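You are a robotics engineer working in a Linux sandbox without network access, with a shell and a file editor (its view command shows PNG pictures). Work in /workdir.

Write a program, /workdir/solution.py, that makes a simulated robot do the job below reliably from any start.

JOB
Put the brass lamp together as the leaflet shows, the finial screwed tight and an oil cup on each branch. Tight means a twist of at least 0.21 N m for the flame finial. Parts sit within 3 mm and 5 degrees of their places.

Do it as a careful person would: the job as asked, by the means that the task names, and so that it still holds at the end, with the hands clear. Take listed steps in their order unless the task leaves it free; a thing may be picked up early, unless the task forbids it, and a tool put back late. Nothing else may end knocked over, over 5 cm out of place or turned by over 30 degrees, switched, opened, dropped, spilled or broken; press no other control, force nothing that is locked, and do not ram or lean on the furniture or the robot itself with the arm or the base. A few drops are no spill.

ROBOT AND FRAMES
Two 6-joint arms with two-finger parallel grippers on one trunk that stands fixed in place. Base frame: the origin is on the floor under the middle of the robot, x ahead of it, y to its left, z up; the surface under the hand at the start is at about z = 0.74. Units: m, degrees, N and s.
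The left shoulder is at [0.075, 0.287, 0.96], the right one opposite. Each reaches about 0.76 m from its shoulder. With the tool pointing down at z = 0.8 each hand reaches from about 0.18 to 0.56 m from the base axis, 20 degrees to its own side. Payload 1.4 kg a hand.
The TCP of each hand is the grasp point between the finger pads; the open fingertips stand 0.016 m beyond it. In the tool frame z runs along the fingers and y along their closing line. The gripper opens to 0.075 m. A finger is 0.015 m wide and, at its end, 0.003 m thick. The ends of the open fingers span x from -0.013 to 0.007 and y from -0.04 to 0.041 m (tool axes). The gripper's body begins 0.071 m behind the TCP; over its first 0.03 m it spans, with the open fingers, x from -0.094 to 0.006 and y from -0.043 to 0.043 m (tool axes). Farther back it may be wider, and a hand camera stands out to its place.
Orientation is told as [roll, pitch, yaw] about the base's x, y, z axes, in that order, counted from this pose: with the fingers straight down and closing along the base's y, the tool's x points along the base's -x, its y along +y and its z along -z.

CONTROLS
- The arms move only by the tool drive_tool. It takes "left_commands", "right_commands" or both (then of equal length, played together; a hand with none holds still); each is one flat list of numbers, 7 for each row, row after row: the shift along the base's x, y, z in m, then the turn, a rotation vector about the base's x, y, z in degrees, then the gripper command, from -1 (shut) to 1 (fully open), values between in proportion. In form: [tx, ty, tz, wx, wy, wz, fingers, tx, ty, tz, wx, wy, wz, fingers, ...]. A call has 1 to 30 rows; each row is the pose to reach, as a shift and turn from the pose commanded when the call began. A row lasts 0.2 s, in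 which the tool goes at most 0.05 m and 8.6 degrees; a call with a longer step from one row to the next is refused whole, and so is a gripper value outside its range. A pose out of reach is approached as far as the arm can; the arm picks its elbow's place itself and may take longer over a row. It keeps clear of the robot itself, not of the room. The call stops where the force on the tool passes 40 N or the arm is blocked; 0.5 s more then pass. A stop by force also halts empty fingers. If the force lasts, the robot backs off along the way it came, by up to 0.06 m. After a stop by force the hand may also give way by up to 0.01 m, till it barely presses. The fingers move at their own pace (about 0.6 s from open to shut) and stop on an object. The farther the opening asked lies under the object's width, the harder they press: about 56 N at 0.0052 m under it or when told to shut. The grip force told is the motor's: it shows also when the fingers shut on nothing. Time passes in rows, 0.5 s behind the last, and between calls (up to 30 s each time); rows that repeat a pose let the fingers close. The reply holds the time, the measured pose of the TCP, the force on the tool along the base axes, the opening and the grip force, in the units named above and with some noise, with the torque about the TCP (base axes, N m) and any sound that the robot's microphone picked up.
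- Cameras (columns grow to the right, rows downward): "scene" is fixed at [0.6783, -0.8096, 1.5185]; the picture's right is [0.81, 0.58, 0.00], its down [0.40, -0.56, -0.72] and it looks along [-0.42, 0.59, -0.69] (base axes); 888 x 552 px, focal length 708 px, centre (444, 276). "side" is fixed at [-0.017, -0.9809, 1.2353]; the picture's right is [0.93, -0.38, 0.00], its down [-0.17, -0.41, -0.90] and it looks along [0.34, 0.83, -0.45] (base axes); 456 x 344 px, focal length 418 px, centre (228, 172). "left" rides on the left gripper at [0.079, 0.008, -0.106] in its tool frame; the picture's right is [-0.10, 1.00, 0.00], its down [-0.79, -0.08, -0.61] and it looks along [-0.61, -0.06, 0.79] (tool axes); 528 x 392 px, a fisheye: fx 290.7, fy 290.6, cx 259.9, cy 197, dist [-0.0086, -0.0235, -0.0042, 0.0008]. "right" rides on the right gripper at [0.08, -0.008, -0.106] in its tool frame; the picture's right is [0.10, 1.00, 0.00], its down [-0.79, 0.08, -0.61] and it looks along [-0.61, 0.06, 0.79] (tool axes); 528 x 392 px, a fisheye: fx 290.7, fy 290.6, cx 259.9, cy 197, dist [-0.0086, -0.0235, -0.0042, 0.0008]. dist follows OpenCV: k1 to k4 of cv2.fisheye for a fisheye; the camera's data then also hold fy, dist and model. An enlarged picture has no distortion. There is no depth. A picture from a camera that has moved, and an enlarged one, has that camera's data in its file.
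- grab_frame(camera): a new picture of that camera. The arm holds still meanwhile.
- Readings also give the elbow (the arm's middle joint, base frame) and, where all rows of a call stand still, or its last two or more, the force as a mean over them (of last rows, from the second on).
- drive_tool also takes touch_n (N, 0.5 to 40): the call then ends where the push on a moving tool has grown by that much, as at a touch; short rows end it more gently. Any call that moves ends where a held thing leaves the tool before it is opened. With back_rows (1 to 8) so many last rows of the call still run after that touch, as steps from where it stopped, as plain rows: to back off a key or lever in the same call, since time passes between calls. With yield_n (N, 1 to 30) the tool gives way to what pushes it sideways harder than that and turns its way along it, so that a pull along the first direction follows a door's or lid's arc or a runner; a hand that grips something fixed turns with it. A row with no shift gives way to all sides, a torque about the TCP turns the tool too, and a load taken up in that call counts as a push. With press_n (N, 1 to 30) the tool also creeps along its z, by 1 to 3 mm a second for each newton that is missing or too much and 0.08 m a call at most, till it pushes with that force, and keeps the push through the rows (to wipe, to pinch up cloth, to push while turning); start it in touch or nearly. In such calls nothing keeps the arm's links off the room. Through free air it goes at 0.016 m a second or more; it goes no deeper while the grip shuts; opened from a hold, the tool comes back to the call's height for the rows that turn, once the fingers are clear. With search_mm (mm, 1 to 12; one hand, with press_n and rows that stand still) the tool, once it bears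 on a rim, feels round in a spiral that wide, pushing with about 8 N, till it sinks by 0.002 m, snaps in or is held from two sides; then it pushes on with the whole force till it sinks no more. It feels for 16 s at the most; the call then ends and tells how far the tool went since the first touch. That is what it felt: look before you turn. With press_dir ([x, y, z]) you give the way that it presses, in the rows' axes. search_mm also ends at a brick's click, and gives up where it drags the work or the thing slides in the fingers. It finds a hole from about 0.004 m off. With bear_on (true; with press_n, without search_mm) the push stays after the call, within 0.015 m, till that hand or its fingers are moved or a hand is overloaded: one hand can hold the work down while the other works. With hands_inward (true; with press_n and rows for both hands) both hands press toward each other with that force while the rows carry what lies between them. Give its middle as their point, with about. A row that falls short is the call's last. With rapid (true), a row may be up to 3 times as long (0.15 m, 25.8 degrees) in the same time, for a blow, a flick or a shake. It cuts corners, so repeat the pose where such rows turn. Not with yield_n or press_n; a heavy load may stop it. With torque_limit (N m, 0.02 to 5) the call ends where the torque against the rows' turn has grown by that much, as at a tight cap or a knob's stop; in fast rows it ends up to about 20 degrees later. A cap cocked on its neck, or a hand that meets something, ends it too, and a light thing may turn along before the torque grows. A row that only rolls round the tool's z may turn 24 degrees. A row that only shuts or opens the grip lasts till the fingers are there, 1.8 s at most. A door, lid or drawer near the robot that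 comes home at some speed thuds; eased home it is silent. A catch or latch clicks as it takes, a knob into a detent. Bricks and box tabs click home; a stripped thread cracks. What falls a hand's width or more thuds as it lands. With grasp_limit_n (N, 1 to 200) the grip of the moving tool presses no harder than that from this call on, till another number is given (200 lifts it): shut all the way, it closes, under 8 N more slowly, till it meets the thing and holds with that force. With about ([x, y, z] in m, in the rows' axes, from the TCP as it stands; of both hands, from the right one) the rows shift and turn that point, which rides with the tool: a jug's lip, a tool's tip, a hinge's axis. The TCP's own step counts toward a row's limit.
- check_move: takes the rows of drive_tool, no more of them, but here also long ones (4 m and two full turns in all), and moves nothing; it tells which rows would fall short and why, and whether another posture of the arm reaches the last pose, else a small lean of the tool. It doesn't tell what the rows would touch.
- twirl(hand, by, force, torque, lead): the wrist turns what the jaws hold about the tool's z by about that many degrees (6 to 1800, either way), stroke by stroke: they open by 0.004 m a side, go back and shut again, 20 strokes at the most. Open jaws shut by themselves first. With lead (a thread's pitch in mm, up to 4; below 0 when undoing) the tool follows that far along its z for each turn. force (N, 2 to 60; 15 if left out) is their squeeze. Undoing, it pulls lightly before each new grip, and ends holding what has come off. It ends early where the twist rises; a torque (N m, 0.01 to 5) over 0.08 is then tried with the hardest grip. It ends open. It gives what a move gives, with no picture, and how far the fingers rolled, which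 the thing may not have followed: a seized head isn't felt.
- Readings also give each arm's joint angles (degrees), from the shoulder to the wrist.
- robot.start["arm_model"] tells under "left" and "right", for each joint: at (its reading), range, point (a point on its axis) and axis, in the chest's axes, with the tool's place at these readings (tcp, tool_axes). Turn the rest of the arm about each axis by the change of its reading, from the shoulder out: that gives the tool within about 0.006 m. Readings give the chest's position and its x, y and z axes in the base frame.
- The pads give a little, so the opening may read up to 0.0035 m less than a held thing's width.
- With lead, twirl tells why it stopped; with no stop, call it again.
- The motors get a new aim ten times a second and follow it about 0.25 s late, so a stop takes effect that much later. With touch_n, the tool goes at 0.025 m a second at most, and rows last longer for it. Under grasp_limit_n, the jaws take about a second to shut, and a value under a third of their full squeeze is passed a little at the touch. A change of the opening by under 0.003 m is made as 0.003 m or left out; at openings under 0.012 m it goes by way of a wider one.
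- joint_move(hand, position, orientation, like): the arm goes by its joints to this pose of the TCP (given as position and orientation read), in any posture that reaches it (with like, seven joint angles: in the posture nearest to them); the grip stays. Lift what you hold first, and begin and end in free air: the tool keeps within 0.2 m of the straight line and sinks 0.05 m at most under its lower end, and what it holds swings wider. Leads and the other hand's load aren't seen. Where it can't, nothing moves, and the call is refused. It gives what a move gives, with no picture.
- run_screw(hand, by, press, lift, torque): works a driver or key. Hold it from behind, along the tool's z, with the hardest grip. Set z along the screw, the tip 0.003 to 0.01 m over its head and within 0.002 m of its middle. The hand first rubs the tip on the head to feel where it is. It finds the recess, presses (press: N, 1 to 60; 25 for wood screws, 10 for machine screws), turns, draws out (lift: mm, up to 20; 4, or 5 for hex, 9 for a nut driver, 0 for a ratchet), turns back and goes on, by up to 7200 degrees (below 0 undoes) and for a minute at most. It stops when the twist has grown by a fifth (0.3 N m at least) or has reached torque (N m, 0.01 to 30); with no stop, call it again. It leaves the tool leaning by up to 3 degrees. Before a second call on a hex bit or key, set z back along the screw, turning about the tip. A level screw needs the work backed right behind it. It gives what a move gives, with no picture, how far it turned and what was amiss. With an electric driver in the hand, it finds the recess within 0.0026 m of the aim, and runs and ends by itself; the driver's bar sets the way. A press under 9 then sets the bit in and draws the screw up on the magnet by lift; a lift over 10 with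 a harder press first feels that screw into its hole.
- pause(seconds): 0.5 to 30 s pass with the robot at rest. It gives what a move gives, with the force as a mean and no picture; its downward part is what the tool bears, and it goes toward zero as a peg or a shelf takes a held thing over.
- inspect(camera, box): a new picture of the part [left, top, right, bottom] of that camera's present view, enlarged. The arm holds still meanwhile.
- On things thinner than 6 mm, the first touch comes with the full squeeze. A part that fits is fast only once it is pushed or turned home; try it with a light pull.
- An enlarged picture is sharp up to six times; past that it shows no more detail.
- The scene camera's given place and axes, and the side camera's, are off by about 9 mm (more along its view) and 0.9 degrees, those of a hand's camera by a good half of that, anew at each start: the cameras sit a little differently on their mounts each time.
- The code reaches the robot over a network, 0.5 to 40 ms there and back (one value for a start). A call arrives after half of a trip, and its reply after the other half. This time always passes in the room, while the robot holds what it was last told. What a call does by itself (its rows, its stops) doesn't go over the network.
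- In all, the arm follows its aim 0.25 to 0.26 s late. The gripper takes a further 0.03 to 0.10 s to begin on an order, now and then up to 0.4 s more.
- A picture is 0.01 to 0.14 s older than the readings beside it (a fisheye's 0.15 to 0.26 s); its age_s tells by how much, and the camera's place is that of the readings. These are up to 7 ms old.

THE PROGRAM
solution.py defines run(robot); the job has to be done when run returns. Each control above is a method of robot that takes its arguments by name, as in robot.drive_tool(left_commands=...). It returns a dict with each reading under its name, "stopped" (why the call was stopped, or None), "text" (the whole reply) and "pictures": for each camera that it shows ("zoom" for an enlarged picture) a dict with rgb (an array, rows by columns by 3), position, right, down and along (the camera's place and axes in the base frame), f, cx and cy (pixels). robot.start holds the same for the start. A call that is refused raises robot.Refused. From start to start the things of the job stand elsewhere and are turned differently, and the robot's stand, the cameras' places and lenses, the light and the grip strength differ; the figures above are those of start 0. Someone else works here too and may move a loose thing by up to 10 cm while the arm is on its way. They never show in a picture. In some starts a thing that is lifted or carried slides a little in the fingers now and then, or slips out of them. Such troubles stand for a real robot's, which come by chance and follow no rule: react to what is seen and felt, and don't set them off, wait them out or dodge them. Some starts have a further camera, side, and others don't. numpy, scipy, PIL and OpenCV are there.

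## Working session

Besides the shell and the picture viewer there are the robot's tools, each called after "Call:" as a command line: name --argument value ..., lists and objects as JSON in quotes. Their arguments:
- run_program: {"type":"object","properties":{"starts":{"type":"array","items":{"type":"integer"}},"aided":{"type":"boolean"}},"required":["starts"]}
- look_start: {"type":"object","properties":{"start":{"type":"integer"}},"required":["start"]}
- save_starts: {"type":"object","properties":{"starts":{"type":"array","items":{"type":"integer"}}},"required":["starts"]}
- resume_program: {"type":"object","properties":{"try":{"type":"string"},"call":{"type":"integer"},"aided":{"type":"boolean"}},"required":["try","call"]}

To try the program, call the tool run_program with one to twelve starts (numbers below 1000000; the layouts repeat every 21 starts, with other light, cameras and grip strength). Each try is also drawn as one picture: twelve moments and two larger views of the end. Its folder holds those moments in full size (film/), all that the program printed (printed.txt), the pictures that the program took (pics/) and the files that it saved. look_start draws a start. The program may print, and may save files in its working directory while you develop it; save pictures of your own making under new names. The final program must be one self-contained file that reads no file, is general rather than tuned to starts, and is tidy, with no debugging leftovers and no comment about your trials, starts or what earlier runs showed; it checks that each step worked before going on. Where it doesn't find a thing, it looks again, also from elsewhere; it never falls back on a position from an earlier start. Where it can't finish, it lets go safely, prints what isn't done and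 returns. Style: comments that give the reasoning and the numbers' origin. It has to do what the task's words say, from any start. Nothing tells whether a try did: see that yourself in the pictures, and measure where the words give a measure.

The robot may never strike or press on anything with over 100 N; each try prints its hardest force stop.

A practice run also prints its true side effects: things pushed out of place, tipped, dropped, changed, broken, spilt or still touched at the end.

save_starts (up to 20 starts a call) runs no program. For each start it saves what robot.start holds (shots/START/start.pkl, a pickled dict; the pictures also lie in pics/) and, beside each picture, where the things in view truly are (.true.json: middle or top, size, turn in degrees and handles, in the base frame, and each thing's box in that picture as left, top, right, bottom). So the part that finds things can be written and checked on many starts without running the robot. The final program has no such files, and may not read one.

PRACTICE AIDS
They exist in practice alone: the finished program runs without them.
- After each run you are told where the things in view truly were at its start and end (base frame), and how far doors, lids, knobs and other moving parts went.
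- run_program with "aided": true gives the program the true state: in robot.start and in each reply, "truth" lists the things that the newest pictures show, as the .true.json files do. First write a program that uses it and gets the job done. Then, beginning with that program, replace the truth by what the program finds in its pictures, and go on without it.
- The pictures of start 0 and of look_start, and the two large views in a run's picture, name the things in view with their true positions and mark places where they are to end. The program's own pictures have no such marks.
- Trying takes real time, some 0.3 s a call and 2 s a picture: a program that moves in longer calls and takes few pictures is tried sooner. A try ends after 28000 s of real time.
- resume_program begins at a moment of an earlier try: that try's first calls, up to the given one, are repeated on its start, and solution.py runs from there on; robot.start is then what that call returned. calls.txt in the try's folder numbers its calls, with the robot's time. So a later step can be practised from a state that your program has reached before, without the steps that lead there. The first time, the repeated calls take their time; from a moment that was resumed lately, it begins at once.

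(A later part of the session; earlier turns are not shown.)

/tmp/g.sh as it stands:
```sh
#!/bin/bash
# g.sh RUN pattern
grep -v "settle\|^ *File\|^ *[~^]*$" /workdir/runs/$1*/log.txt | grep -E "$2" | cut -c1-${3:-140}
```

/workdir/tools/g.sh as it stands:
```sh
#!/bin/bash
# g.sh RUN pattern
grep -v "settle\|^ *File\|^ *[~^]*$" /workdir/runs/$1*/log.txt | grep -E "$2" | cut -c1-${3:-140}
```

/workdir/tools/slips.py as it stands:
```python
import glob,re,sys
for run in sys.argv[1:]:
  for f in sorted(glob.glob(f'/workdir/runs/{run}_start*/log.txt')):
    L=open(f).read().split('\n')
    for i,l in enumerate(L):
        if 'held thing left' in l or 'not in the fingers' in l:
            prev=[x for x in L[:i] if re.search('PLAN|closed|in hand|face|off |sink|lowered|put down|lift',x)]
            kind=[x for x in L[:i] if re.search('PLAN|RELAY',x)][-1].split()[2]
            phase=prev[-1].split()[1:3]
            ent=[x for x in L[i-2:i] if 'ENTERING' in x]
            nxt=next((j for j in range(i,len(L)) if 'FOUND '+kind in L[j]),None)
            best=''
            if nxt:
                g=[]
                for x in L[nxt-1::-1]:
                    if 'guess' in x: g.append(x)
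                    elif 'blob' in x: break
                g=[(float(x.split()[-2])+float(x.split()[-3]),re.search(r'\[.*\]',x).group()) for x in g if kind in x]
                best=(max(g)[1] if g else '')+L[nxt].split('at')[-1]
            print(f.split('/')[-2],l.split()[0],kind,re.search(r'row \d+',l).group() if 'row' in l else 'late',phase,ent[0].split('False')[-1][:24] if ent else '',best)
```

Call:
run_program --starts '[157,158,159,160,161,162,163,164,165,166,167,168]'

```text
start 157: the program ran to its end; ended at 1495 s after 1515 calls; force stops 0; side effects: none; picture: runs/043_start157/film.png
truly, at the start (base frame, m): lamp foot middle [0.499, -0.044, 0.849], turned -87.0 degrees; drip dish middle [0.615, 0.105, 0.75], turned -86.0 degrees; stout lamp stem middle [0.387, 0.36, 0.76], turned -136.0 degrees; branch ring middle [0.44, 0.175, 0.749], turned -6.0 degrees; slim lamp stem middle [0.638, 0.296, 0.765], turned -87.0 degrees; star oil bowl middle [0.492, 0.371, 0.753], turned 22.0 degrees; lamp bead middle [0.369, 0.234, 0.747], turned 20.0 degrees; lamp branch middle [0.637, -0.018, 0.748], turned -39.0 degrees; small oil cup middle [0.376, -0.13, 0.754], turned -180.0 degrees; lamp branch middle [0.371, -0.014, 0.748], turned -77.0 degrees; small oil cup middle [0.459, -0.406, 0.754], turned -94.0 degrees; lamp branch middle [0.614, -0.268, 0.767], turned 161.0 degrees; small oil cup middle [0.365, -0.277, 0.754], turned 132.0 degrees; lamp branch middle [0.609, -0.398, 0.748], turned 65.0 degrees; small oil cup middle [0.414, -0.52, 0.754], turned -9.0 degrees; flame finial middle [0.453, -0.187, 0.749], turned 109.0 degrees
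truly, at the end (base frame, m): lamp foot middle [0.499, -0.044, 0.849], turned -88.0 degrees; drip dish middle [0.498, -0.044, 0.79], turned -82.0 degrees; stout lamp stem middle [0.499, -0.044, 0.82], turned -137.0 degrees; branch ring middle [0.498, -0.044, 0.849], turned 126.0 degrees; slim lamp stem middle [0.498, -0.044, 0.883], turned -26.0 degrees; star oil bowl middle [0.498, -0.044, 0.921], turned 18.0 degrees; lamp bead middle [0.499, -0.044, 0.941], turned -90.0 degrees; lamp branch middle [0.457, -0.074, 0.864], turned -144.0 degrees; small oil cup middle [0.451, 0.021, 0.89], turned 154.0 degrees; lamp branch middle [0.468, -0.003, 0.864], turned 126.0 degrees; small oil cup middle [0.546, -0.11, 0.89], turned 16.0 degrees; lamp branch middle [0.528, -0.086, 0.864], turned -54.0 degrees; small oil cup middle [0.564, 0.003, 0.89], turned 97.0 degrees; lamp branch middle [0.54, -0.014, 0.864], turned 36.0 degrees; small oil cup middle [0.433, -0.092, 0.89], turned 102.0 degrees; flame finial middle [0.499, -0.044, 0.978], turned 38.0 degrees
The lamp is together, and its finial is tight at 0.39 N m.

start 158: the program ran to its end; ended at 1465 s after 1434 calls; force stops 0; side effects: none; picture: runs/043_start158/film.png
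truly, at the start (base frame, m): lamp foot middle [0.456, 0.033, 0.849], turned 96.0 degrees; drip dish middle [0.427, 0.256, 0.75], turned -106.0 degrees; stout lamp stem middle [0.388, 0.438, 0.76], turned -27.0 degrees; branch ring middle [0.313, 0.198, 0.749], turned 27.0 degrees; slim lamp stem middle [0.547, 0.239, 0.765], turned -128.0 degrees; star oil bowl middle [0.567, 0.434, 0.753], turned 130.0 degrees; lamp bead middle [0.613, 0.165, 0.747], turned 112.0 degrees; lamp branch middle [0.609, -0.09, 0.748], turned 104.0 degrees; small oil cup middle [0.587, 0.087, 0.754], turned -16.0 degrees; lamp branch middle [0.308, 0.041, 0.748], turned -53.0 degrees; small oil cup middle [0.676, -0.218, 0.754], turned -63.0 degrees; lamp branch middle [0.419, -0.356, 0.748], turned -107.0 degrees; small oil cup middle [0.401, -0.208, 0.754], turned -166.0 degrees; lamp branch middle [0.382, -0.12, 0.748], turned 76.0 degrees; small oil cup middle [0.482, -0.354, 0.754], turned -64.0 degrees; flame finial middle [0.338, -0.028, 0.749], turned 9.0 degrees
truly, at the end (base frame, m): lamp foot middle [0.456, 0.033, 0.849], turned 95.0 degrees; drip dish middle [0.457, 0.033, 0.79], turned -107.0 degrees; stout lamp stem middle [0.457, 0.032, 0.82], turned -57.0 degrees; branch ring middle [0.456, 0.033, 0.849], turned -150.0 degrees; slim lamp stem middle [0.456, 0.032, 0.883], turned -68.0 degrees; star oil bowl middle [0.457, 0.033, 0.921], turned 40.0 degrees; lamp bead middle [0.456, 0.032, 0.941], turned 80.0 degrees; lamp branch middle [0.5, 0.058, 0.864], turned 30.0 degrees; small oil cup middle [0.526, 0.073, 0.89], turned -24.0 degrees; lamp branch middle [0.429, 0.077, 0.864], turned 120.0 degrees; small oil cup middle [0.497, -0.037, 0.89], turned -22.0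 degrees; lamp branch middle [0.411, 0.006, 0.864], turned -150.0 degrees; small oil cup middle [0.415, 0.102, 0.89], turned -169.0 degrees; lamp branch middle [0.481, -0.012, 0.864], turned -60.0 degrees; small oil cup middle [0.386, -0.008, 0.89], turned -83.0 degrees; flame finial middle [0.456, 0.033, 0.978], turned -23.0 degrees
Mishap in fitting a ring: the right arm was stopped: stopped in row 8 (right hand): the held thing left the tool; the commanded pose is now the measured one.
Mishap in fitting a branch: the left arm would fall short.
The lamp is together, and its finial is tight at 0.39 N m.

start 159: the program ran to its end; ended at 1397 s after 2604 calls; force stops 0; side effects: none; picture: runs/043_start159/film.png
truly, at the start (base frame, m): lamp foot middle [0.451, 0.013, 0.849], turned -91.0 degrees; drip dish middle [0.527, 0.181, 0.75], turned -2.0 degrees; stout lamp stem middle [0.433, 0.241, 0.76], turned 62.0 degrees; branch ring middle [0.403, 0.144, 0.749], turned -151.0 degrees; slim lamp stem middle [0.376, 0.219, 0.765], turned -78.0 degrees; star oil bowl middle [0.583, 0.401, 0.753], turned -151.0 degrees; lamp bead middle [0.353, 0.286, 0.747], turned 30.0 degrees; lamp branch middle [0.418, -0.121, 0.766], turned 62.0 degrees; small oil cup middle [0.335, -0.151, 0.754], turned 148.0 degrees; lamp branch middle [0.315, 0.089, 0.748], turned 97.0 degrees; small oil cup middle [0.367, -0.44, 0.754], turned 89.0 degrees; lamp branch middle [0.596, 0.021, 0.748], turned 22.0 degrees; small oil cup middle [0.442, -0.373, 0.754], turned 56.0 degrees; lamp branch middle [0.669, -0.161, 0.748], turned -150.0 degrees; small oil cup middle [0.36, -0.271, 0.754], turned -66.0 degrees; flame finial middle [0.641, 0.22, 0.749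], turned 174.0 degrees
truly, at the end (base frame, m): lamp foot middle [0.451, 0.013, 0.849], turned -91.0 degrees; drip dish middle [0.527, 0.181, 0.75], turned -3.0 degrees; stout lamp stem middle [0.433, 0.241, 0.76], turned 62.0 degrees; branch ring middle [0.403, 0.144, 0.749], turned -151.0 degrees; slim lamp stem middle [0.376, 0.219, 0.765], turned -78.0 degrees; star oil bowl middle [0.583, 0.401, 0.753], turned -151.0 degrees; lamp bead middle [0.353, 0.286, 0.747], turned 30.0 degrees; lamp branch middle [0.418, -0.121, 0.766], turned 62.0 degrees; small oil cup middle [0.335, -0.151, 0.754], turned 148.0 degrees; lamp branch middle [0.315, 0.089, 0.748], turned 97.0 degrees; small oil cup middle [0.367, -0.44, 0.754], turned 89.0 degrees; lamp branch middle [0.473, 0.149, 0.754], turned -125.0 degrees; small oil cup middle [0.442, -0.373, 0.754], turned 56.0 degrees; lamp branch middle [0.669, -0.161, 0.748], turned -150.0 degrees; small oil cup middle [0.36, -0.271, 0.754], turned -66.0 degrees; flame finial middle [0.641, 0.22, 0.749], turned 174.0 degrees
crash

start 160: the program ran to its end; ended at 612 s after 941 calls; force stops 0; side effects: none; picture: runs/043_start160/film.png
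truly, at the start (base frame, m): lamp foot middle [0.489, -0.042, 0.849], turned -91.0 degrees; drip dish middle [0.449, 0.285, 0.75], turned -72.0 degrees; stout lamp stem middle [0.362, -0.056, 0.76], turned -71.0 degrees; branch ring middle [0.659, -0.023, 0.749], turned 86.0 degrees; slim lamp stem middle [0.534, 0.105, 0.765], turned 35.0 degrees; star oil bowl middle [0.625, 0.283, 0.753], turned -37.0 degrees; lamp bead middle [0.386, 0.154, 0.747], turned 90.0 degrees; lamp branch middle [0.499, -0.413, 0.748], turned -11.0 degrees; small oil cup middle [0.599, 0.128, 0.754], turned -16.0 degrees; lamp branch middle [0.619, -0.26, 0.766], turned -136.0 degrees; small oil cup middle [0.433, -0.325, 0.754], turned -58.0 degrees; lamp branch middle [0.671, -0.426, 0.748], turned 151.0 degrees; small oil cup middle [0.38, -0.21, 0.754], turned 20.0 degrees; lamp branch middle [0.444, -0.192, 0.753], turned 79.0 degrees; small oil cup middle [0.528, -0.512, 0.754], turned -57.0 degrees; flame finial middle [0.419, 0.086, 0.749], turned -33.0 degrees
truly, at the end (base frame, m): lamp foot middle [0.489, -0.042, 0.849], turned -91.0 degrees; drip dish middle [0.489, -0.042, 0.79], turned -127.0 degrees; stout lamp stem middle [0.488, -0.042, 0.82], turned -76.0 degrees; branch ring middle [0.488, -0.042, 0.849], turned 30.0 degrees; slim lamp stem middle [0.489, -0.042, 0.883], turned 16.0 degrees; star oil bowl middle [0.625, 0.283, 0.753], turned -37.0 degrees; lamp bead middle [0.386, 0.154, 0.747], turned 90.0 degrees; lamp branch middle [0.499, -0.413, 0.748], turned -11.0 degrees; small oil cup middle [0.599, 0.128, 0.754], turned -16.0 degrees; lamp branch middle [0.6, -0.261, 0.765], turned -173.0 degrees; small oil cup middle [0.433, -0.325, 0.754], turned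 -58.0 degrees; lamp branch middle [0.671, -0.426, 0.748], turned 151.0 degrees; small oil cup middle [0.38, -0.21, 0.754], turned 20.0 degrees; lamp branch middle [0.444, -0.192, 0.753], turned 79.0 degrees; small oil cup middle [0.528, -0.512, 0.754], turned -57.0 degrees; flame finial middle [0.419, 0.086, 0.749], turned -33.0 degrees
Mishap in fitting a branch: the right arm was stopped: stopped in row 8 (right hand): the held thing left the tool; the commanded pose is now the measured one.
Mishap in fitting a branch: not found: branch.
Mishap in fitting a branch: not found: branch.
Mishap in fitting a branch: not found: branch.
Not done: fitting a branch, fitting a branch, fitting a branch, fitting a branch, turning the branches into reach, fitting a bowl, fitting a bead, fitting a finial, tightening the finial, fitting a cup, fitting a cup, fitting a cup, fitting a cup, looking the lamp over.

start 161: the program ran to its end; ended at 1651 s after 1584 calls; force stops 0; side effects: none; picture: runs/043_start161/film.png
truly, at the start (base frame, m): lamp foot middle [0.45, -0.01, 0.849], turned -90.0 degrees; drip dish middle [0.625, 0.138, 0.75], turned 121.0 degrees; stout lamp stem middle [0.377, 0.098, 0.76], turned 179.0 degrees; branch ring middle [0.529, 0.302, 0.749], turned -168.0 degrees; slim lamp stem middle [0.483, 0.119, 0.765], turned -22.0 degrees; star oil bowl middle [0.375, 0.327, 0.753], turned 129.0 degrees; lamp bead middle [0.516, 0.397, 0.747], turned -100.0 degrees; lamp branch middle [0.351, -0.294, 0.748], turned -42.0 degrees; small oil cup middle [0.59, -0.008, 0.754], turned -20.0 degrees; lamp branch middle [0.614, -0.374, 0.748], turned 45.0 degrees; small oil cup middle [0.402, -0.134, 0.754], turned 24.0 degrees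; lamp branch middle [0.326, -0.136, 0.748], turned -96.0 degrees; small oil cup middle [0.706, -0.182, 0.754], turned 105.0 degrees; lamp branch middle [0.456, -0.414, 0.748], turned -47.0 degrees; small oil cup middle [0.356, -0.407, 0.754], turned 157.0 degrees; flame finial middle [0.327, -0.039, 0.749], turned 16.0 degrees
truly, at the end (base frame, m): lamp foot middle [0.448, -0.009, 0.849], turned -94.0 degrees; drip dish middle [0.449, -0.009, 0.79], turned 56.0 degrees; stout lamp stem middle [0.449, -0.009, 0.82], turned -172.0 degrees; branch ring middle [0.449, -0.009, 0.849], turned -16.0 degrees; slim lamp stem middle [0.448, -0.009, 0.883], turned 163.0 degrees; star oil bowl middle [0.449, -0.009, 0.921], turned 24.0 degrees; lamp bead middle [0.448, -0.009, 0.941], turned 145.0 degrees; lamp branch middle [0.463, 0.041, 0.864], turned 74.0 degrees; small oil cup middle [0.471, 0.069, 0.89], turned -10.0 degrees; lamp branch middle [0.399, 0.006, 0.864], turned 164.0 degrees; small oil cup middle [0.428, -0.086, 0.89], turned 35.0 degrees; lamp branch middle [0.435, -0.058, 0.864], turned -106.0 degrees; small oil cup middle [0.527, -0.03, 0.89], turned -135.0 degrees; lamp branch middle [0.498, -0.022, 0.864], turned -16.0 degrees; small oil cup middle [0.371, 0.014, 0.89], turned 121.0 degrees; flame finial middle [0.448, -0.009, 0.978], turned -49.0 degrees
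Mishap in fitting a slim: the right arm was stopped: stopped in row 8 (right hand): the held thing left the tool; the commanded pose is now the measured one.
Mishap in fitting a finial: the finial is not where it was.
Mishap in fitting a finial: the fingers do not get round the finial.
Mishap in fitting a cup: the right arm was stopped: stopped in row 6 (right hand): the held thing left the tool; the commanded pose is now the measured one.
Mishap in fitting a cup: a pose is out of the left arm's reach.
The lamp is together, and its finial is tight at 0.53 N m.

start 162: the program ran to its end; ended at 1761 s after 1716 calls; force stops 0; side effects: none; picture: runs/043_start162/film.png
truly, at the start (base frame, m): lamp foot middle [0.45, 0.09, 0.849], turned -90.0 degrees; drip dish middle [0.572, 0.279, 0.75], turned 167.0 degrees; stout lamp stem middle [0.359, 0.297, 0.76], turned 180.0 degrees; branch ring middle [0.434, 0.27, 0.749], turned -147.0 degrees; slim lamp stem middle [0.461, 0.362, 0.765], turned 51.0 degrees; star oil bowl middle [0.593, 0.427, 0.753], turned 130.0 degrees; lamp bead middle [0.53, 0.574, 0.747], turned -76.0 degrees; lamp branch middle [0.631, -0.162, 0.748], turned 67.0 degrees; small oil cup middle [0.341, -0.053, 0.754], turned -101.0 degrees; lamp branch middle [0.435, -0.085, 0.748], turned 75.0 degrees; small oil cup middle [0.574, 0.031, 0.754], turned 169.0 degrees; lamp branch middle [0.593, 0.105, 0.748], turned -176.0 degrees; small oil cup middle [0.383, -0.166, 0.754], turned -124.0 degrees; lamp branch middle [0.689, 0.022, 0.748], turned -122.0 degrees; small oil cup middle [0.458, -0.282, 0.754], turned 75.0 degrees; flame finial middle [0.328, 0.186, 0.749], turned 162.0 degrees
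truly, at the end (base frame, m): lamp foot middle [0.45, 0.09, 0.849], turned -90.0 degrees; drip dish middle [0.451, 0.089, 0.79], turned 76.0 degrees; stout lamp stem middle [0.451, 0.089, 0.82], turned 108.0 degrees; branch ring middle [0.451, 0.09, 0.849], turned 76.0 degrees; slim lamp stem middle [0.451, 0.09, 0.883], turned -55.0 degrees; star oil bowl middle [0.45, 0.09, 0.921], turned 105.0 degrees; lamp bead middle [0.451, 0.09, 0.941], turned -136.0 degrees; lamp branch middle [0.401, 0.103, 0.864], turned 166.0 degrees; small oil cup middle [0.373, 0.11, 0.89], turned -81.0 degrees; lamp branch middle [0.501, 0.078, 0.864], turned -14.0 degrees; small oil cup middle [0.53, 0.071, 0.89], turned -77.0 degrees; lamp branch middle [0.438, 0.041, 0.864], turned -104.0 degrees; small oil cup middle [0.472, 0.169, 0.89], turned -153.0 degrees; lamp branch middle [0.464, 0.14, 0.864], turned 76.0 degrees; small oil cup middle [0.431, 0.012, 0.89], turned 107.0 degrees; flame finial middle [0.45, 0.09, 0.978], turned -1.0 degrees
Mishap in fitting a stout: the left arm was stopped: stopped in row 6 (left hand): the held thing left the tool; the commanded pose is now the measured one.
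Mishap in fitting a slim: the left arm was stopped: stopped in row 8 (left hand): the held thing left the tool; the commanded pose is now the measured one.
Mishap in fitting a branch: the right arm is held up.
The lamp is together, and its finial is tight at 0.39 N m.

start 163: the program ran to its end; ended at 1454 s after 1476 calls; force stops 0; side effects: none; picture: runs/043_start163/film.png
truly, at the start (base frame, m): lamp foot middle [0.45, -0.11, 0.849], turned -90.0 degrees; drip dish middle [0.578, 0.047, 0.75], turned -93.0 degrees; stout lamp stem middle [0.593, -0.14, 0.76], turned -1.0 degrees; branch ring middle [0.353, 0.089, 0.749], turned -61.0 degrees; slim lamp stem middle [0.664, -0.098, 0.765], turned 171.0 degrees; star oil bowl middle [0.617, 0.224, 0.753], turned 120.0 degrees; lamp bead middle [0.518, 0.186, 0.747], turned 109.0 degrees; lamp branch middle [0.638, -0.332, 0.748], turned 86.0 degrees; small oil cup middle [0.407, -0.226, 0.754], turned -2.0 degrees; lamp branch middle [0.457, -0.575, 0.748], turned -159.0 degrees; small oil cup middle [0.332, -0.402, 0.754], turned -65.0 degrees; lamp branch middle [0.385, -0.294, 0.748], turned -23.0 degrees; small oil cup middle [0.325, -0.067, 0.754], turned 158.0 degrees; lamp branch middle [0.505, -0.481, 0.748], turned 155.0 degrees; small oil cup middle [0.432, -0.47, 0.754], turned -13.0 degrees; flame finial middle [0.393, 0.211, 0.749], turned 80.0 degrees
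truly, at the end (base frame, m): lamp foot middle [0.45, -0.11, 0.849], turned -90.0 degrees; drip dish middle [0.45, -0.11, 0.79], turned -127.0 degrees; stout lamp stem middle [0.451, -0.11, 0.82], turned 10.0 degrees; branch ring middle [0.45, -0.109, 0.849], turned -95.0 degrees; slim lamp stem middle [0.45, -0.11, 0.883], turned 122.0 degrees; star oil bowl middle [0.45, -0.11, 0.921], turned 105.0 degrees; lamp bead middle [0.45, -0.11, 0.941], turned 48.0 degrees; lamp branch middle [0.501, -0.113, 0.864], turned -4.0 degrees; small oil cup middle [0.531, -0.115, 0.89], turned 20.0 degrees; lamp branch middle [0.399, -0.106, 0.864], turned 175.0 degrees; small oil cup middle [0.444, -0.19, 0.89], turned -42.0 degrees; lamp branch middle [0.454, -0.058, 0.864], turned 85.0 degrees; small oil cup middle [0.457, -0.029, 0.89], turned 136.0 degrees; lamp branch middle [0.446, -0.161, 0.864], turned -95.0 degrees; small oil cup middle [0.369, -0.103, 0.89], turned -28.0 degrees; flame finial middle [0.45, -0.11, 0.978], turned 52.0 degrees
The lamp is together, and its finial is tight at 0.42 N m.

start 164: the program ran to its end; ended at 1616 s after 1618 calls; force stops 0; side effects: none; picture: runs/043_start164/film.png
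truly, at the start (base frame, m): lamp foot middle [0.526, 0.009, 0.849], turned -93.0 degrees; drip dish middle [0.555, 0.166, 0.75], turned -4.0 degrees; stout lamp stem middle [0.416, 0.269, 0.76], turned -99.0 degrees; branch ring middle [0.378, 0.022, 0.749], turned 14.0 degrees; slim lamp stem middle [0.511, 0.34, 0.765], turned -178.0 degrees; star oil bowl middle [0.353, 0.428, 0.753], turned 164.0 degrees; lamp bead middle [0.355, 0.262, 0.747], turned 98.0 degrees; lamp branch middle [0.403, -0.141, 0.748], turned 87.0 degrees; small oil cup middle [0.662, -0.139, 0.754], turned -78.0 degrees; lamp branch middle [0.48, -0.151, 0.753], turned -85.0 degrees; small oil cup middle [0.43, -0.409, 0.754], turned 83.0 degrees; lamp branch middle [0.688, -0.004, 0.748], turned 72.0 degrees; small oil cup middle [0.566, -0.362, 0.754], turned -103.0 degrees; lamp branch middle [0.464, -0.284, 0.748], turned -1.0 degrees; small oil cup middle [0.37, -0.269, 0.754], turned -91.0 degrees; flame finial middle [0.448, 0.156, 0.749], turned 36.0 degrees
truly, at the end (base frame, m): lamp foot middle [0.522, 0.009, 0.849], turned -97.0 degrees; drip dish middle [0.522, 0.009, 0.79], turned -12.0 degrees; stout lamp stem middle [0.522, 0.009, 0.82], turned 153.0 degrees; branch ring middle [0.522, 0.01, 0.849], turned 34.0 degrees; slim lamp stem middle [0.522, 0.009, 0.883], turned 114.0 degrees; star oil bowl middle [0.522, 0.009, 0.921], turned 157.0 degrees; lamp bead middle [0.522, 0.01, 0.941], turned 102.0 degrees; lamp branch middle [0.493, 0.052, 0.864], turned 124.0 degrees; small oil cup middle [0.455, -0.036, 0.89], turned -43.0 degrees; lamp branch middle [0.55, -0.033, 0.864], turned -56.0 degrees; small oil cup middle [0.568, -0.058, 0.89], turned 154.0 degrees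; lamp branch middle [0.564, 0.039, 0.864], turned 34.0 degrees; small oil cup middle [0.589, 0.055, 0.89], turned -107.0 degrees; lamp branch middle [0.48, -0.02, 0.864], turned -146.0 degrees; small oil cup middle [0.477, 0.077, 0.89], turned -91.0 degrees; flame finial middle [0.522, 0.009, 0.978], turned 36.0 degrees
The lamp is together, and its finial is tight at 0.38 N m.

start 165: the program ran to its end; ended at 2192 s after 2198 calls; force stops 0; side effects: none; picture: runs/043_start165/film.png
truly, at the start (base frame, m): lamp foot middle [0.497, 0.046, 0.849], turned -88.0 degrees; drip dish middle [0.652, 0.236, 0.75], turned -28.0 degrees; stout lamp stem middle [0.641, 0.063, 0.76], turned -92.0 degrees; branch ring middle [0.473, 0.384, 0.749], turned 93.0 degrees; slim lamp stem middle [0.416, 0.224, 0.765], turned -68.0 degrees; star oil bowl middle [0.661, 0.449, 0.753], turned 120.0 degrees; lamp bead middle [0.495, 0.191, 0.747], turned 81.0 degrees; lamp branch middle [0.577, -0.101, 0.753], turned 8.0 degrees; small oil cup middle [0.441, -0.192, 0.754], turned 97.0 degrees; lamp branch middle [0.595, -0.316, 0.748], turned 57.0 degrees; small oil cup middle [0.419, -0.315, 0.754], turned 35.0 degrees; lamp branch middle [0.743, -0.144, 0.753], turned -31.0 degrees; small oil cup middle [0.362, -0.185, 0.754], turned -99.0 degrees; lamp branch middle [0.729, -0.046, 0.748], turned 98.0 degrees; small oil cup middle [0.409, -0.084, 0.754], turned 42.0 degrees; flame finial middle [0.37, 0.023, 0.749], turned 46.0 degrees
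truly, at the end (base frame, m): lamp foot middle [0.497, 0.046, 0.849], turned -88.0 degrees; drip dish middle [0.497, 0.046, 0.79], turned -82.0 degrees; stout lamp stem middle [0.497, 0.046, 0.82], turned -106.0 degrees; branch ring middle [0.497, 0.047, 0.849], turned 113.0 degrees; slim lamp stem middle [0.497, 0.047, 0.883], turned 129.0 degrees; star oil bowl middle [0.497, 0.047, 0.921], turned 89.0 degrees; lamp bead middle [0.497, 0.046, 0.941], turned 110.0 degrees; lamp branch middle [0.518, -0.001, 0.864], turned -67.0 degrees; small oil cup middle [0.53, -0.028, 0.89], turned -170.0 degrees; lamp branch middle [0.45, 0.026, 0.864], turned -157.0 degrees; small oil cup middle [0.572, 0.079, 0.89], turned 176.0 degrees; lamp branch middle [0.544, 0.067, 0.864], turned 23.0 degrees; small oil cup middle [0.466, 0.121, 0.89], turned -98.0 degrees; lamp branch middle [0.477, 0.094, 0.864], turned 113.0 degrees; small oil cup middle [0.423, 0.014, 0.89], turned 70.0 degrees; flame finial middle [0.497, 0.046, 0.978], turned 6.0 degrees
Mishap in fitting a slim: the right arm was stopped: stopped in row 5 (right hand): the held thing left the tool; the commanded pose is now the measured one.
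Mishap in fitting a branch: the right arm was stopped: stopped in row 7 (right hand): the held thing left the tool; the commanded pose is now the measured one.
Mishap in fitting a branch: the right arm was stopped: stopped in row 8 (right hand): the held thing left the tool; the commanded pose is now the measured one.
Mishap in fitting a finial: the left arm was stopped: stopped in row 4 (left hand): the held thing left the tool; the commanded pose is now the measured one.
The lamp is together, and its finial is tight at 0.46 N m.

start 166: the program ran to its end; ended at 1501 s after 1417 calls; force stops 0; side effects: none; picture: runs/043_start166/film.png
truly, at the start (base frame, m): lamp foot middle [0.45, -0.29, 0.849], turned -95.0 degrees; drip dish middle [0.519, -0.127, 0.75], turned -86.0 degrees; stout lamp stem middle [0.349, -0.064, 0.76], turned -19.0 degrees; branch ring middle [0.334, 0.045, 0.749], turned -92.0 degrees; slim lamp stem middle [0.467, 0.131, 0.765], turned 178.0 degrees; star oil bowl middle [0.586, 0.018, 0.753], turned 41.0 degrees; lamp bead middle [0.44, 0.042, 0.747], turned -69.0 degrees; lamp branch middle [0.325, -0.456, 0.748], turned -89.0 degrees; small oil cup middle [0.616, -0.318, 0.754], turned -154.0 degrees; lamp branch middle [0.291, -0.665, 0.748], turned -80.0 degrees; small oil cup middle [0.406, -0.425, 0.754], turned -51.0 degrees; lamp branch middle [0.444, -0.64, 0.748], turned -60.0 degrees; small oil cup middle [0.4, -0.538, 0.754], turned -164.0 degrees; lamp branch middle [0.31, -0.299, 0.753], turned 100.0 degrees; small oil cup middle [0.567, -0.711, 0.754], turned -144.0 degrees; flame finial middle [0.611, -0.192, 0.749], turned 47.0 degrees
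truly, at the end (base frame, m): lamp foot middle [0.451, -0.29, 0.849], turned -96.0 degrees; drip dish middle [0.451, -0.29, 0.79], turned -115.0 degrees; stout lamp stem middle [0.451, -0.289, 0.82], turned -78.0 degrees; branch ring middle [0.451, -0.289, 0.849], turned -178.0 degrees; slim lamp stem middle [0.451, -0.29, 0.883], turned 105.0 degrees; star oil bowl middle [0.451, -0.29, 0.921], turned 29.0 degrees; lamp bead middle [0.45, -0.29, 0.941], turned -86.0 degrees; lamp branch middle [0.399, -0.291, 0.864], turned -178.0 degrees; small oil cup middle [0.454, -0.371, 0.89], turned -142.0 degrees; lamp branch middle [0.45, -0.238, 0.864], turned 92.0 degrees; small oil cup middle [0.449, -0.209, 0.89], turned -124.0 degrees; lamp branch middle [0.502, -0.288, 0.864], turned 2.0 degrees; small oil cup middle [0.37, -0.292, 0.89], turned -107.0 degrees; lamp branch middle [0.453, -0.341, 0.864], turned -88.0 degrees; small oil cup middle [0.532, -0.287, 0.89], turned -165.0 degrees; flame finial middle [0.451, -0.29, 0.978], turned -1.0 degrees
The lamp is together, and its finial is tight at 0.40 N m.

start 167: the program ran to its end; ended at 1866 s after 1793 calls; force stops 0; side effects: none; picture: runs/043_start167/film.png
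truly, at the start (base frame, m): lamp foot middle [0.478, -0.052, 0.849], turned -74.0 degrees; drip dish middle [0.556, 0.159, 0.75], turned -55.0 degrees; stout lamp stem middle [0.403, 0.077, 0.76], turned 85.0 degrees; branch ring middle [0.415, 0.196, 0.749], turned -74.0 degrees; slim lamp stem middle [0.424, 0.416, 0.765], turned 66.0 degrees; star oil bowl middle [0.602, 0.38, 0.753], turned 178.0 degrees; lamp bead middle [0.534, 0.282, 0.747], turned -164.0 degrees; lamp branch middle [0.386, -0.387, 0.748], turned -131.0 degrees; small oil cup middle [0.667, -0.051, 0.754], turned -138.0 degrees; lamp branch middle [0.734, -0.206, 0.748], turned 163.0 degrees; small oil cup middle [0.693, -0.398, 0.754], turned 24.0 degrees; lamp branch middle [0.535, -0.293, 0.768], turned -11.0 degrees; small oil cup middle [0.404, -0.287, 0.754], turned 33.0 degrees; lamp branch middle [0.41, -0.532, 0.748], turned 43.0 degrees; small oil cup middle [0.525, -0.449, 0.754], turned -29.0 degrees; flame finial middle [0.424, -0.204, 0.749], turned 12.0 degrees
truly, at the end (base frame, m): lamp foot middle [0.478, -0.053, 0.849], turned -74.0 degrees; drip dish middle [0.478, -0.053, 0.79], turned -37.0 degrees; stout lamp stem middle [0.477, -0.052, 0.82], turned -23.0 degrees; branch ring middle [0.477, -0.053, 0.849], turned 37.0 degrees; slim lamp stem middle [0.477, -0.053, 0.883], turned 180.0 degrees; star oil bowl middle [0.477, -0.053, 0.921], turned 163.0 degrees; lamp bead middle [0.477, -0.053, 0.941], turned -178.0 degrees; lamp branch middle [0.508, -0.093, 0.864], turned -53.0 degrees; small oil cup middle [0.428, 0.011, 0.89], turned -127.0 degrees; lamp branch middle [0.518, -0.021, 0.864], turned 37.0 degrees; small oil cup middle [0.542, -0.004, 0.89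], turned 29.0 degrees; lamp branch middle [0.446, -0.012, 0.864], turned 127.0 degrees; small oil cup middle [0.527, -0.117, 0.89], turned -22.0 degrees; lamp branch middle [0.436, -0.084, 0.864], turned -143.0 degrees; small oil cup middle [0.413, -0.102, 0.89], turned 59.0 degrees; flame finial middle [0.478, -0.053, 0.978], turned 96.0 degrees
Mishap in fitting a stout: the stout is not where it was.
Mishap in tightening the finial: the left arm was stopped: stopped in row 10 (left hand): the held thing left the tool; the commanded pose is now the measured one.
Mishap in fitting a cup: the right arm was stopped: stopped in row 6 (right hand): the held thing left the tool; the commanded pose is now the measured one.
The lamp is together, and its finial is tight at 0.46 N m.

start 168: the program ran to its end; ended at 1481 s after 1433 calls; force stops 0; side effects: none; picture: runs/043_start168/film.png
truly, at the start (base frame, m): lamp foot middle [0.293, -0.113, 0.849], turned 173.0 degrees; drip dish middle [0.48, 0.073, 0.75], turned -162.0 degrees; stout lamp stem middle [0.252, 0.227, 0.76], turned -108.0 degrees; branch ring middle [0.364, 0.075, 0.749], turned 166.0 degrees; slim lamp stem middle [0.486, -0.074, 0.765], turned 49.0 degrees; star oil bowl middle [0.413, 0.248, 0.753], turned -13.0 degrees; lamp bead middle [0.301, 0.322, 0.747], turned 110.0 degrees; lamp branch middle [0.587, -0.21, 0.748], turned -106.0 degrees; small oil cup middle [0.49, -0.145, 0.754], turned -30.0 degrees; lamp branch middle [0.486, -0.243, 0.748], turned -54.0 degrees; small oil cup middle [0.239, -0.256, 0.754], turned 56.0 degrees; lamp branch middle [0.335, -0.224, 0.753], turned 179.0 degrees; small oil cup middle [0.29, -0.555, 0.754], turned 54.0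 degrees; lamp branch middle [0.547, -0.363, 0.748], turned -45.0 degrees; small oil cup middle [0.239, -0.427, 0.754], turned -44.0 degrees; flame finial middle [0.514, 0.255, 0.749], turned 170.0 degrees
truly, at the end (base frame, m): lamp foot middle [0.294, -0.113, 0.849], turned 173.0 degrees; drip dish middle [0.294, -0.114, 0.79], turned 134.0 degrees; stout lamp stem middle [0.294, -0.113, 0.82], turned -96.0 degrees; branch ring middle [0.294, -0.114, 0.849], turned 128.0 degrees; slim lamp stem middle [0.294, -0.113, 0.883], turned 70.0 degrees; star oil bowl middle [0.294, -0.113, 0.921], turned -9.0 degrees; lamp bead middle [0.294, -0.114, 0.941], turned -40.0 degrees; lamp branch middle [0.263, -0.073, 0.864], turned 128.0 degrees; small oil cup middle [0.23, -0.163, 0.89], turned 3.0 degrees; lamp branch middle [0.335, -0.082, 0.864], turned 38.0 degrees; small oil cup middle [0.344, -0.178, 0.89], turned -7.0 degrees; lamp branch middle [0.254, -0.145, 0.864], turned -142.0 degrees; small oil cup middle [0.359, -0.064, 0.89], turned 87.0 degrees; lamp branch middle [0.326, -0.154, 0.864], turned -52.0 degrees; small oil cup middle [0.245, -0.049, 0.89], turned -166.0 degrees; flame finial middle [0.294, -0.113, 0.978], turned -28.0 degrees
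Mishap in fitting a branch: a pose is out of the right arm's reach.
The lamp is together, and its finial is tight at 0.37 N m.
```

```bash
cd /workdir; tools/g.sh 043_start159 "TROUBLE|RELAY|fetch|closed|in hand|put down|FOUND branch|CRASH" 150 | head -50; echo; tools/g.sh 043_start160 "TROUBLE|PLAN br|closed|in hand|put down|FOUND branch|fixture" 150 | tail -14; python3 tools/slips.py 039 043 | cut -c1-150
```

```text
  28 FOUND branch scene at [ 69.2 -16.8  74.6] -150
  33 FOUND branch scene at [30.4  4.2 74.7] 97
  34 FOUND branch scene at [55.6  0.2 74.6] 22
  35 FOUND branch scene at [ 39.7 -16.3  75.7] 62
  62 fetch dish 0.48
  62 fetch stout 0.37
  62 fetch ring 0.83
  62 fetch slim 0.27
  62 fetch branch 2.09
  62 fetch branch 2.15
  62 fetch branch inf
  62 RELAY branch inf 0.0 2.23 ('left', np.float64(0.0))
  77 closed 15.1 20.0
  80 in hand 15.1 [10.7  9.3 -4.8 13.1 -0.9  8. ]
  80 put down branch [31.3 -5.1 74.7] -33.43 [0.1 1.  0. ]
  82 TROUBLE the left arm was stopped: stopped in row 6 (left hand): the held thing left the tool; the commanded pose is now the measured one 
 262 TROUBLE not found: branch 
 440 TROUBLE not found: branch 
 617 TROUBLE not found: branch 
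 791 TROUBLE not found: branch 
 968 TROUBLE not found: branch 
1147 TROUBLE not found: branch 
1323 TROUBLE not found: branch 
1500 TROUBLE not found: branch 
1677 TROUBLE not found: branch 
1858 TROUBLE not found: branch 
2034 TROUBLE not found: branch 
2211 TROUBLE not found: branch 
2385 TROUBLE not found: branch 
2561 TROUBLE not found: branch 
2604 CRASH ench, camera, thing, 0.7))

  83 closed 22.5 24.0
  86 in hand 22.5 [0.3 0.  0.  0.1 0.2 0.1]
 160 closed 34.3 38.7
 163 in hand 34.3 [-0.1 -0.1 -0.7  0.   0.5  0.1]
 222 closed 57.3 58.0
 225 in hand 57.3 [ 0.5  0.2  0.3 -0.1 -0.  -0.1]
 290 closed 23.0 26.4
 293 in hand 23.0 [-2.4  0.2  0.1 -0.  -0.3  0.1]
 335 PLAN branch 0.84 ('right', np.int64(290), np.int64(2)) 0
 352 closed 9.5 10.0
 354 TROUBLE the right arm was stopped: stopped in row 8 (right hand): the held thing left the tool; the commanded pose is now the measured one 
 554 TROUBLE not found: branch 
 743 TROUBLE not found: branch 
 929 TROUBLE not found: branch 
039_start138 519 branch row 5 ['closed', '18.9']  [0.1 1.  0. ] [30.9  5.6 74.7] 96
039_start138 1347 cup row 7 ['closed', '44.9']  [0.5 0.7 0.4] [ 37.2 -26.6  75.1] 173
039_start139 174 stout row 5 ['closed', '34.3']  [0. 0. 1.] [34.7 -4.2 74. ] -0
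039_start139 550 branch row 8 ['closed', '18.7']  [0.1 1.  0. ] [ 51.  -40.8  74.7] 7
039_start140 582 branch row 4 ['in', 'hand']  [ -67.1  124.2  -40.1   [ 0.1 -1.   0. ] [42.2 19.2 74.7] 133
039_start141 1449 cup late ['closed', '5.8']  
043_start158 209 ring row 8 ['closed', '57.2']  [0. 0. 1.] [30.9 18.1 74. ] 25
043_start159 82 branch row 6 ['put', 'down']  
043_start160 354 branch row 8 ['closed', '9.5']  
043_start161 304 slim row 8 ['closed', '26.0']  [0. 0. 1.] [46.2 11.3 74. ] 0
043_start161 1367 cup row 6 ['closed', '42.1']  [0. 0. 1.] [ 69.6 -17.7  74. ] 25
043_start162 110 branch row 3 ['face', 'left']  [0.1 1.  0. ] [63.3  4.6 74.7] -6
043_start162 270 stout row 6 ['closed', '34.4']  [1. 0. 0.] [40.1 26.9 76. ] 128
043_start162 480 slim row 8 ['closed', '22.9']  [1. 0. 0.] [42.6 34.3 75.3] 93
043_start165 580 slim row 5 ['in', 'hand']  [-21.5 132.7  34.4  50. [1. 0. 0.] [50.9 15.1 75.3] 107
043_start165 1043 branch row 7 ['closed', '18.7']  [ 0.1 -1.   0. ] [ 51.9 -40.7  74.7] -140
043_start165 1141 branch row 8 ['put', 'down']  [ 0.1 -1.   0. ] [ 51.1 -42.1  74.7] -29
043_start165 1422 finial row 4 ['in', 'hand']  [ -95.4  108.3 -126.1 - [-0.2  1.  -0.2] [35.7 15.6 75.5] 136
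043_start167 1097 finial row 10 ['off', '[']  
043_start167 1595 cup row 6 ['closed', '45.7']  [0.9 0.3 0.4] [ 39.9 -27.8  75.1] -112
```

```bash
cd /workdir && ls runs/043_start159/pics | tail -30 | tr '\n' ' '; echo;  ls runs/043_start160/pics | tail -30 | tr '\n' ' '; cat src/edges.py
```

```text
979_zoom.json 979_zoom.png 980_zoom.json 980_zoom.png 981_zoom.json 981_zoom.png 982_zoom.json 982_zoom.png 983_zoom.json 983_zoom.png 984_right.json 984_right.png 985_zoom.json 985_zoom.png 986_zoom.json 986_zoom.png 987_zoom.json 987_zoom.png 988_zoom.json 988_zoom.png 989_zoom.json 989_zoom.png 990_zoom.json 990_zoom.png 991_scene.json 991_scene.png 992_zoom.json 992_zoom.png 999_zoom.json 999_zoom.png 
951_zoom.json 951_zoom.png 952_zoom.json 952_zoom.png 953_zoom.json 953_zoom.png 954_zoom.json 954_zoom.png 955_zoom.json 955_zoom.png 956_left.json 956_left.png 957_zoom.json 957_zoom.png 958_zoom.json 958_zoom.png 959_zoom.json 959_zoom.png 960_zoom.json 960_zoom.png 961_scene.json 961_scene.png 962_zoom.json 962_zoom.png 972_scene.json 972_scene.png 973_left.json 973_left.png 974_right.json 974_right.png from belief import *
from dev import *


# --- Fitting a shape to the edges in a picture ---------------------------------------------------------------

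def brassiness(rgb):
    """Brass takes the blue out of whatever it mirrors, even the dark table; nothing else near it does."""
    return np.log((rgb[..., 1] + 5) / (rgb[..., 2] + 5))


def edge_score(inner, outer, step, kind):
    """How well a change of colour suits an edge of that kind, 0 to 1. step: the change right at the place."""
    light = (inner.sum(-1) + outer.sum(-1)) / 6 + 25
    sharp = np.sqrt((step * step).sum(-1)) / light
    sharp = sharp / (sharp + 0.12)
    b = brassiness(inner)
    within = np.clip(0.5 + 2.5 * b, 0.35, 1)    # never nothing: at a grazing angle brass looks white
    brass = within * (0.55 + 0.45 * np.clip((b - brassiness(outer)) / 0.35, -0.6, 1))
    hole = np.clip((outer[..., 1] - inner[..., 1]) / light * 2.5, 0, 1)
    return sharp * np.choose(kind, [brass, hole, 0.6 * within, 0.8])


class Trace:
    """The edges of one shape in one picture, pulled from a first guess onto what the picture shows.

    camera and guess are poses in the base frame, cov is the doubt of the guess against the camera, and
    hidden(eye, points) tells which points other things hide."""
    POINTS = 110        # along a whole outline
    READINGS = 25       # errors of neighbouring points go together: an outline is worth about so many
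    BLUR = 0.0006       # radians by which a camera's blur may swell a bright thing
    SLACK = 0.0002      # m: how far the real edges lie off the drawn shapes

    def __init__(self, view, camera, shape, guess, cov, hidden):
        self.view, self.camera, self.shape, self.hidden = view, camera, shape, hidden
        self.guess, self.cov, self.T = guess, cov, guess
        self.quality = self.surprise = self.share = 0.0

    def draw(self):
        """Lay out points along the visible edges; false if there are too few."""
        view, seen = self.view, inv(self.camera) @ self.T
        centre = apply(seen, self.shape.centre)
        if centre[2] < 0.02:
            return False
        X, px, normal, kind = self.shape.contour(view, seen, self.POINTS)
        keep = (px > 2).all(1) & (px < [view.w - 3, view.h - 3]).all(1)
        if keep.any():
            keep[keep] = ~self.hidden(self.camera[:3, 3], apply(self.T, X[keep]))
        self.X, self.px, self.normal, self.kind = X[keep], px[keep], normal[keep], kind[keep]
        self.share = keep.mean()
        self.scale = view.f / np.linalg.norm(centre)
        self.sigma = np.hypot(0.35, self.SLACK * self.scale)
        return keep.sum() > 11

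    def probe(self, reach):
        """Score the picture along each point's normal, reach pixels either way, and keep the peaks."""
        k = int(np.clip(np.ceil(np.log2(reach / 12)), 0, 3))
        n = int(np.ceil(reach / 2 ** k)) + 3
        s = np.arange(-n, n + 1.0)
        at = (self.px[:, None] / 2 ** k + self.normal[:, None] * s[:, None]).astype(np.float32)
        line = cv2.remap(self.view.level(k), at[..., 0], at[..., 1], cv2.INTER_LINEAR,
                         borderMode=cv2.BORDER_REPLICATE)
        step = line[:, 3:-1] - line[:, 1:-3]
        score = edge_score(line[:, :-4], line[:, 4:], step, self.kind[:, None])
        g = np.sqrt((step * step).sum(-1))
        before, here, after = g[:, :-2], g[:, 1:-1], g[:, 2:]
        peak = (here >= before) & (here > after)
        self.score = score[:, 1:-1] * peak
        self.place = (s[3:-3] + 0.5 * (before - after) / np.where(peak, before - 2 * here + after, 1e9)) * 2 ** k
        self.grain = 2 ** k

    def offsets(self):
        """How far the points are now from where they were drawn, and how that changes with the pose."""
        world = apply(self.T, self.X)
        P = (world - self.camera[:3, 3]) @ self.camera[:3, :3]
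        px = self.view.project(P[:, None] + 1e-5 * np.eye(4, 3))
        slope = np.einsum('ij,njk->nki', self.camera[:3, :3], (px[:, :3] - px[:, 3:]) / 1e-5)
        return px[:, 3] - self.px, np.concatenate([slope, np.cross((world - self.T[:3, 3])[:, None], slope)], 2)

    def match(self, width):
        """Pair each point with the best peak about width pixels near; gives slopes, gaps and weights."""
        moved, slope = self.offsets()
        width = max(width, 1.2 * self.grain, 2 * self.sigma)
        gap = self.place - (moved * self.normal).sum(1)[:, None]
        pull = self.score / (1 + (gap / width) ** 2) ** 2
        best = np.arange(len(gap)), pull.argmax(1)
        self.gap, self.found = gap[best], self.score[best]
        weight = pull[best] * self.READINGS / self.POINTS / max(self.sigma, 0.3 * width) ** 2
        return np.einsum('nk,nki->ni', self.normal, slope), self.gap, weight

    def solve(self, J, gap, weight, swell=0.0):
        """One step of least squares between the gaps and the first guess.

        The whole outline may be swollen by some pixels, so a thin thing's width says little of its distance."""
        self.A, b = J.T @ (J * weight[:, None]), J.T @ (weight * gap)
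        if swell:
            alike = weight * (self.kind != CREASE)
            share = J.T @ alike / (alike.sum() + swell ** -2)
            self.A, b = self.A - np.outer(share, J.T @ alike), b - share * (alike @ gap)
        before = difference(self.T, self.guess)
        pull = np.linalg.solve(np.eye(6) + self.A @ self.cov, b + self.A @ before)
        after = self.cov @ pull
        self.T, self.b, self.surprise = nudged(self.guess, after), pull, float(pull @ after)

    def shift(self, by):
        """Move the shape so that its outline shifts by so many pixels."""
        for _ in range(2):
            moved, slope = self.offsets()
            weight = 1 / len(moved) / (1 + 0.0005 * self.scale) ** 2
            self.solve(slope.reshape(-1, 6), (by - moved).ravel(), np.full(moved.size, weight))

    def refine(self, reaches):
        """Draw, match and solve, looking ever less far (m) for the edges. Gives the share borne out."""
        self.quality = 0.0
        for reach in reaches:
            if not self.draw():
                return 0.0
            reach = max(reach * self.scale, 3.0)
            self.probe(reach)
            for share in (0.6, 0.35, 0.2):
                self.solve(*self.match(share * reach), np.hypot(0.6 * self.sigma, self.BLUR * self.view.f))
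        self.match(0)
        self.quality = float(np.mean(np.clip(self.found / 0.3, 0, 1) * (np.abs(self.gap) < 1 + 1.6 * self.sigma)))
        return self.quality

    def slide(self, reach):
        """The best few shifts of the whole outline within reach pixels."""
        detail = min(self.shape.detail * self.scale, reach / 5)
        k = int(np.clip(np.floor(np.log2(max(detail, 1))), 0, 3))
        n = int(np.ceil(reach / 2 ** k))
        at = np.rint(self.px / 2 ** k).astype(int)
        low, pad = at.min(0), n + 3
        high = at.max(0) + 2 * pad + 1
        image = cv2.copyMakeBorder(self.view.level(k), pad, pad + 1, pad, pad + 1, cv2.BORDER_REPLICATE)
        image = image[low[1]:high[1], low[0]:high[0]]
        at = at - low + pad
        steps = np.array([[1, 0], [1, 1], [0, 1], [-1, 1], [-1, 0], [-1, -1], [0, -1], [1, -1]])
        way = np.rint(np.arctan2(self.normal[:, 1], self.normal[:, 0]) * 4 / np.pi).astype(int) % 8
        total = np.zeros((2 * n + 1, 2 * n + 1), np.float32)
        for w, kind in set(zip(way, self.kind)):
            mine = at[(way == w) & (self.kind == kind)]
            (x0, y0), (x1, y1), (dx, dy) = mine.min(0) - n - 1, mine.max(0) + n + 2, steps[w]
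            inner, outer = image[y0 - dy:y1 - dy, x0 - dx:x1 - dx], image[y0 + dy:y1 + dy, x0 + dx:x1 + dx]
            along = image[y0 + dx:y1 + dx, x0 - dy:x1 - dy] - image[y0 - dx:y1 - dx, x0 + dy:x1 + dy]
            step = outer - inner
            a, b = (step * step).sum(-1), (along * along).sum(-1)
            score = (edge_score(inner, outer, step, kind) * a / (a + 2 * b + 4)).astype(np.float32)
            score = (score + cv2.dilate(score, np.ones((3, 3)))) / 2
            for x, y in mine - [x0, y0]:
                total += score[y - n:y + n + 1, x - n:x + n + 1]
        grid = np.arange(-n, n + 1) * 2.0 ** k
        total = total * (1 - 0.2 * (grid ** 2 + grid[:, None] ** 2) / reach ** 2)
        y, x = np.nonzero(total >= cv2.dilate(total, np.ones((5, 5))))
        order = np.argsort(-total[y, x])[:3]
        return [np.array([grid[x[i]], grid[y[i]]]) for i in order if total[y[i], x[i]] > 0.6 * total.max()]

    @property
    def worth(self):
        """Quality, less a toll for lying far outside the doubt of the guess."""
        return self.quality - 0.01 * max(self.surprise - 8, 0)

    def search(self, starts=()):
        """The best fit within the doubt of the guess, begun from the guess and from any further poses."""
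        best = copy.copy(self)
        for T in (self.guess, *starts):
            self.T = T
            if not self.draw():
                continue
            slope = self.offsets()[1].mean(0)
            reach = 3.5 * np.sqrt(np.linalg.eigvalsh(slope @ self.cov @ slope.T)[-1] + 1e-9)
            near = reach < max(0.002 * self.scale, 3)
            for by in [None] if near else self.slide(min(reach + 2, 250)):
                trial = copy.copy(self)
                if by is not None:
                    trial.shift(by)
                trial.refine((0.002, 0.001) if near and not starts else (0.003, 0.002, 0.001))
                best = trial if trial.worth > best.worth else best
                if best.worth > 0.85:
                    return best
        return best.polished()

    def polished(self):
        """Shake a middling fit: it may have caught on the inner edge of a rim, a millimetre or two off."""
        best, draw = self, np.random.default_rng(0)
        for _ in range(8):
            if 0.4 < best.worth < 0.85:
                trial, ray = copy.copy(best), best.T[:3, 3] - self.camera[:3, 3]
                jolt = draw.normal(0, [0.001] * 3 + [0.015, 0.015, 0.04])
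                trial.T = nudged(best.T, jolt + np.r_[ray, 0, 0, 0] * draw.normal(0, 0.015))
                trial.refine((0.0015, 0.001))
                best = trial if trial.worth > best.worth else best
        return best
```

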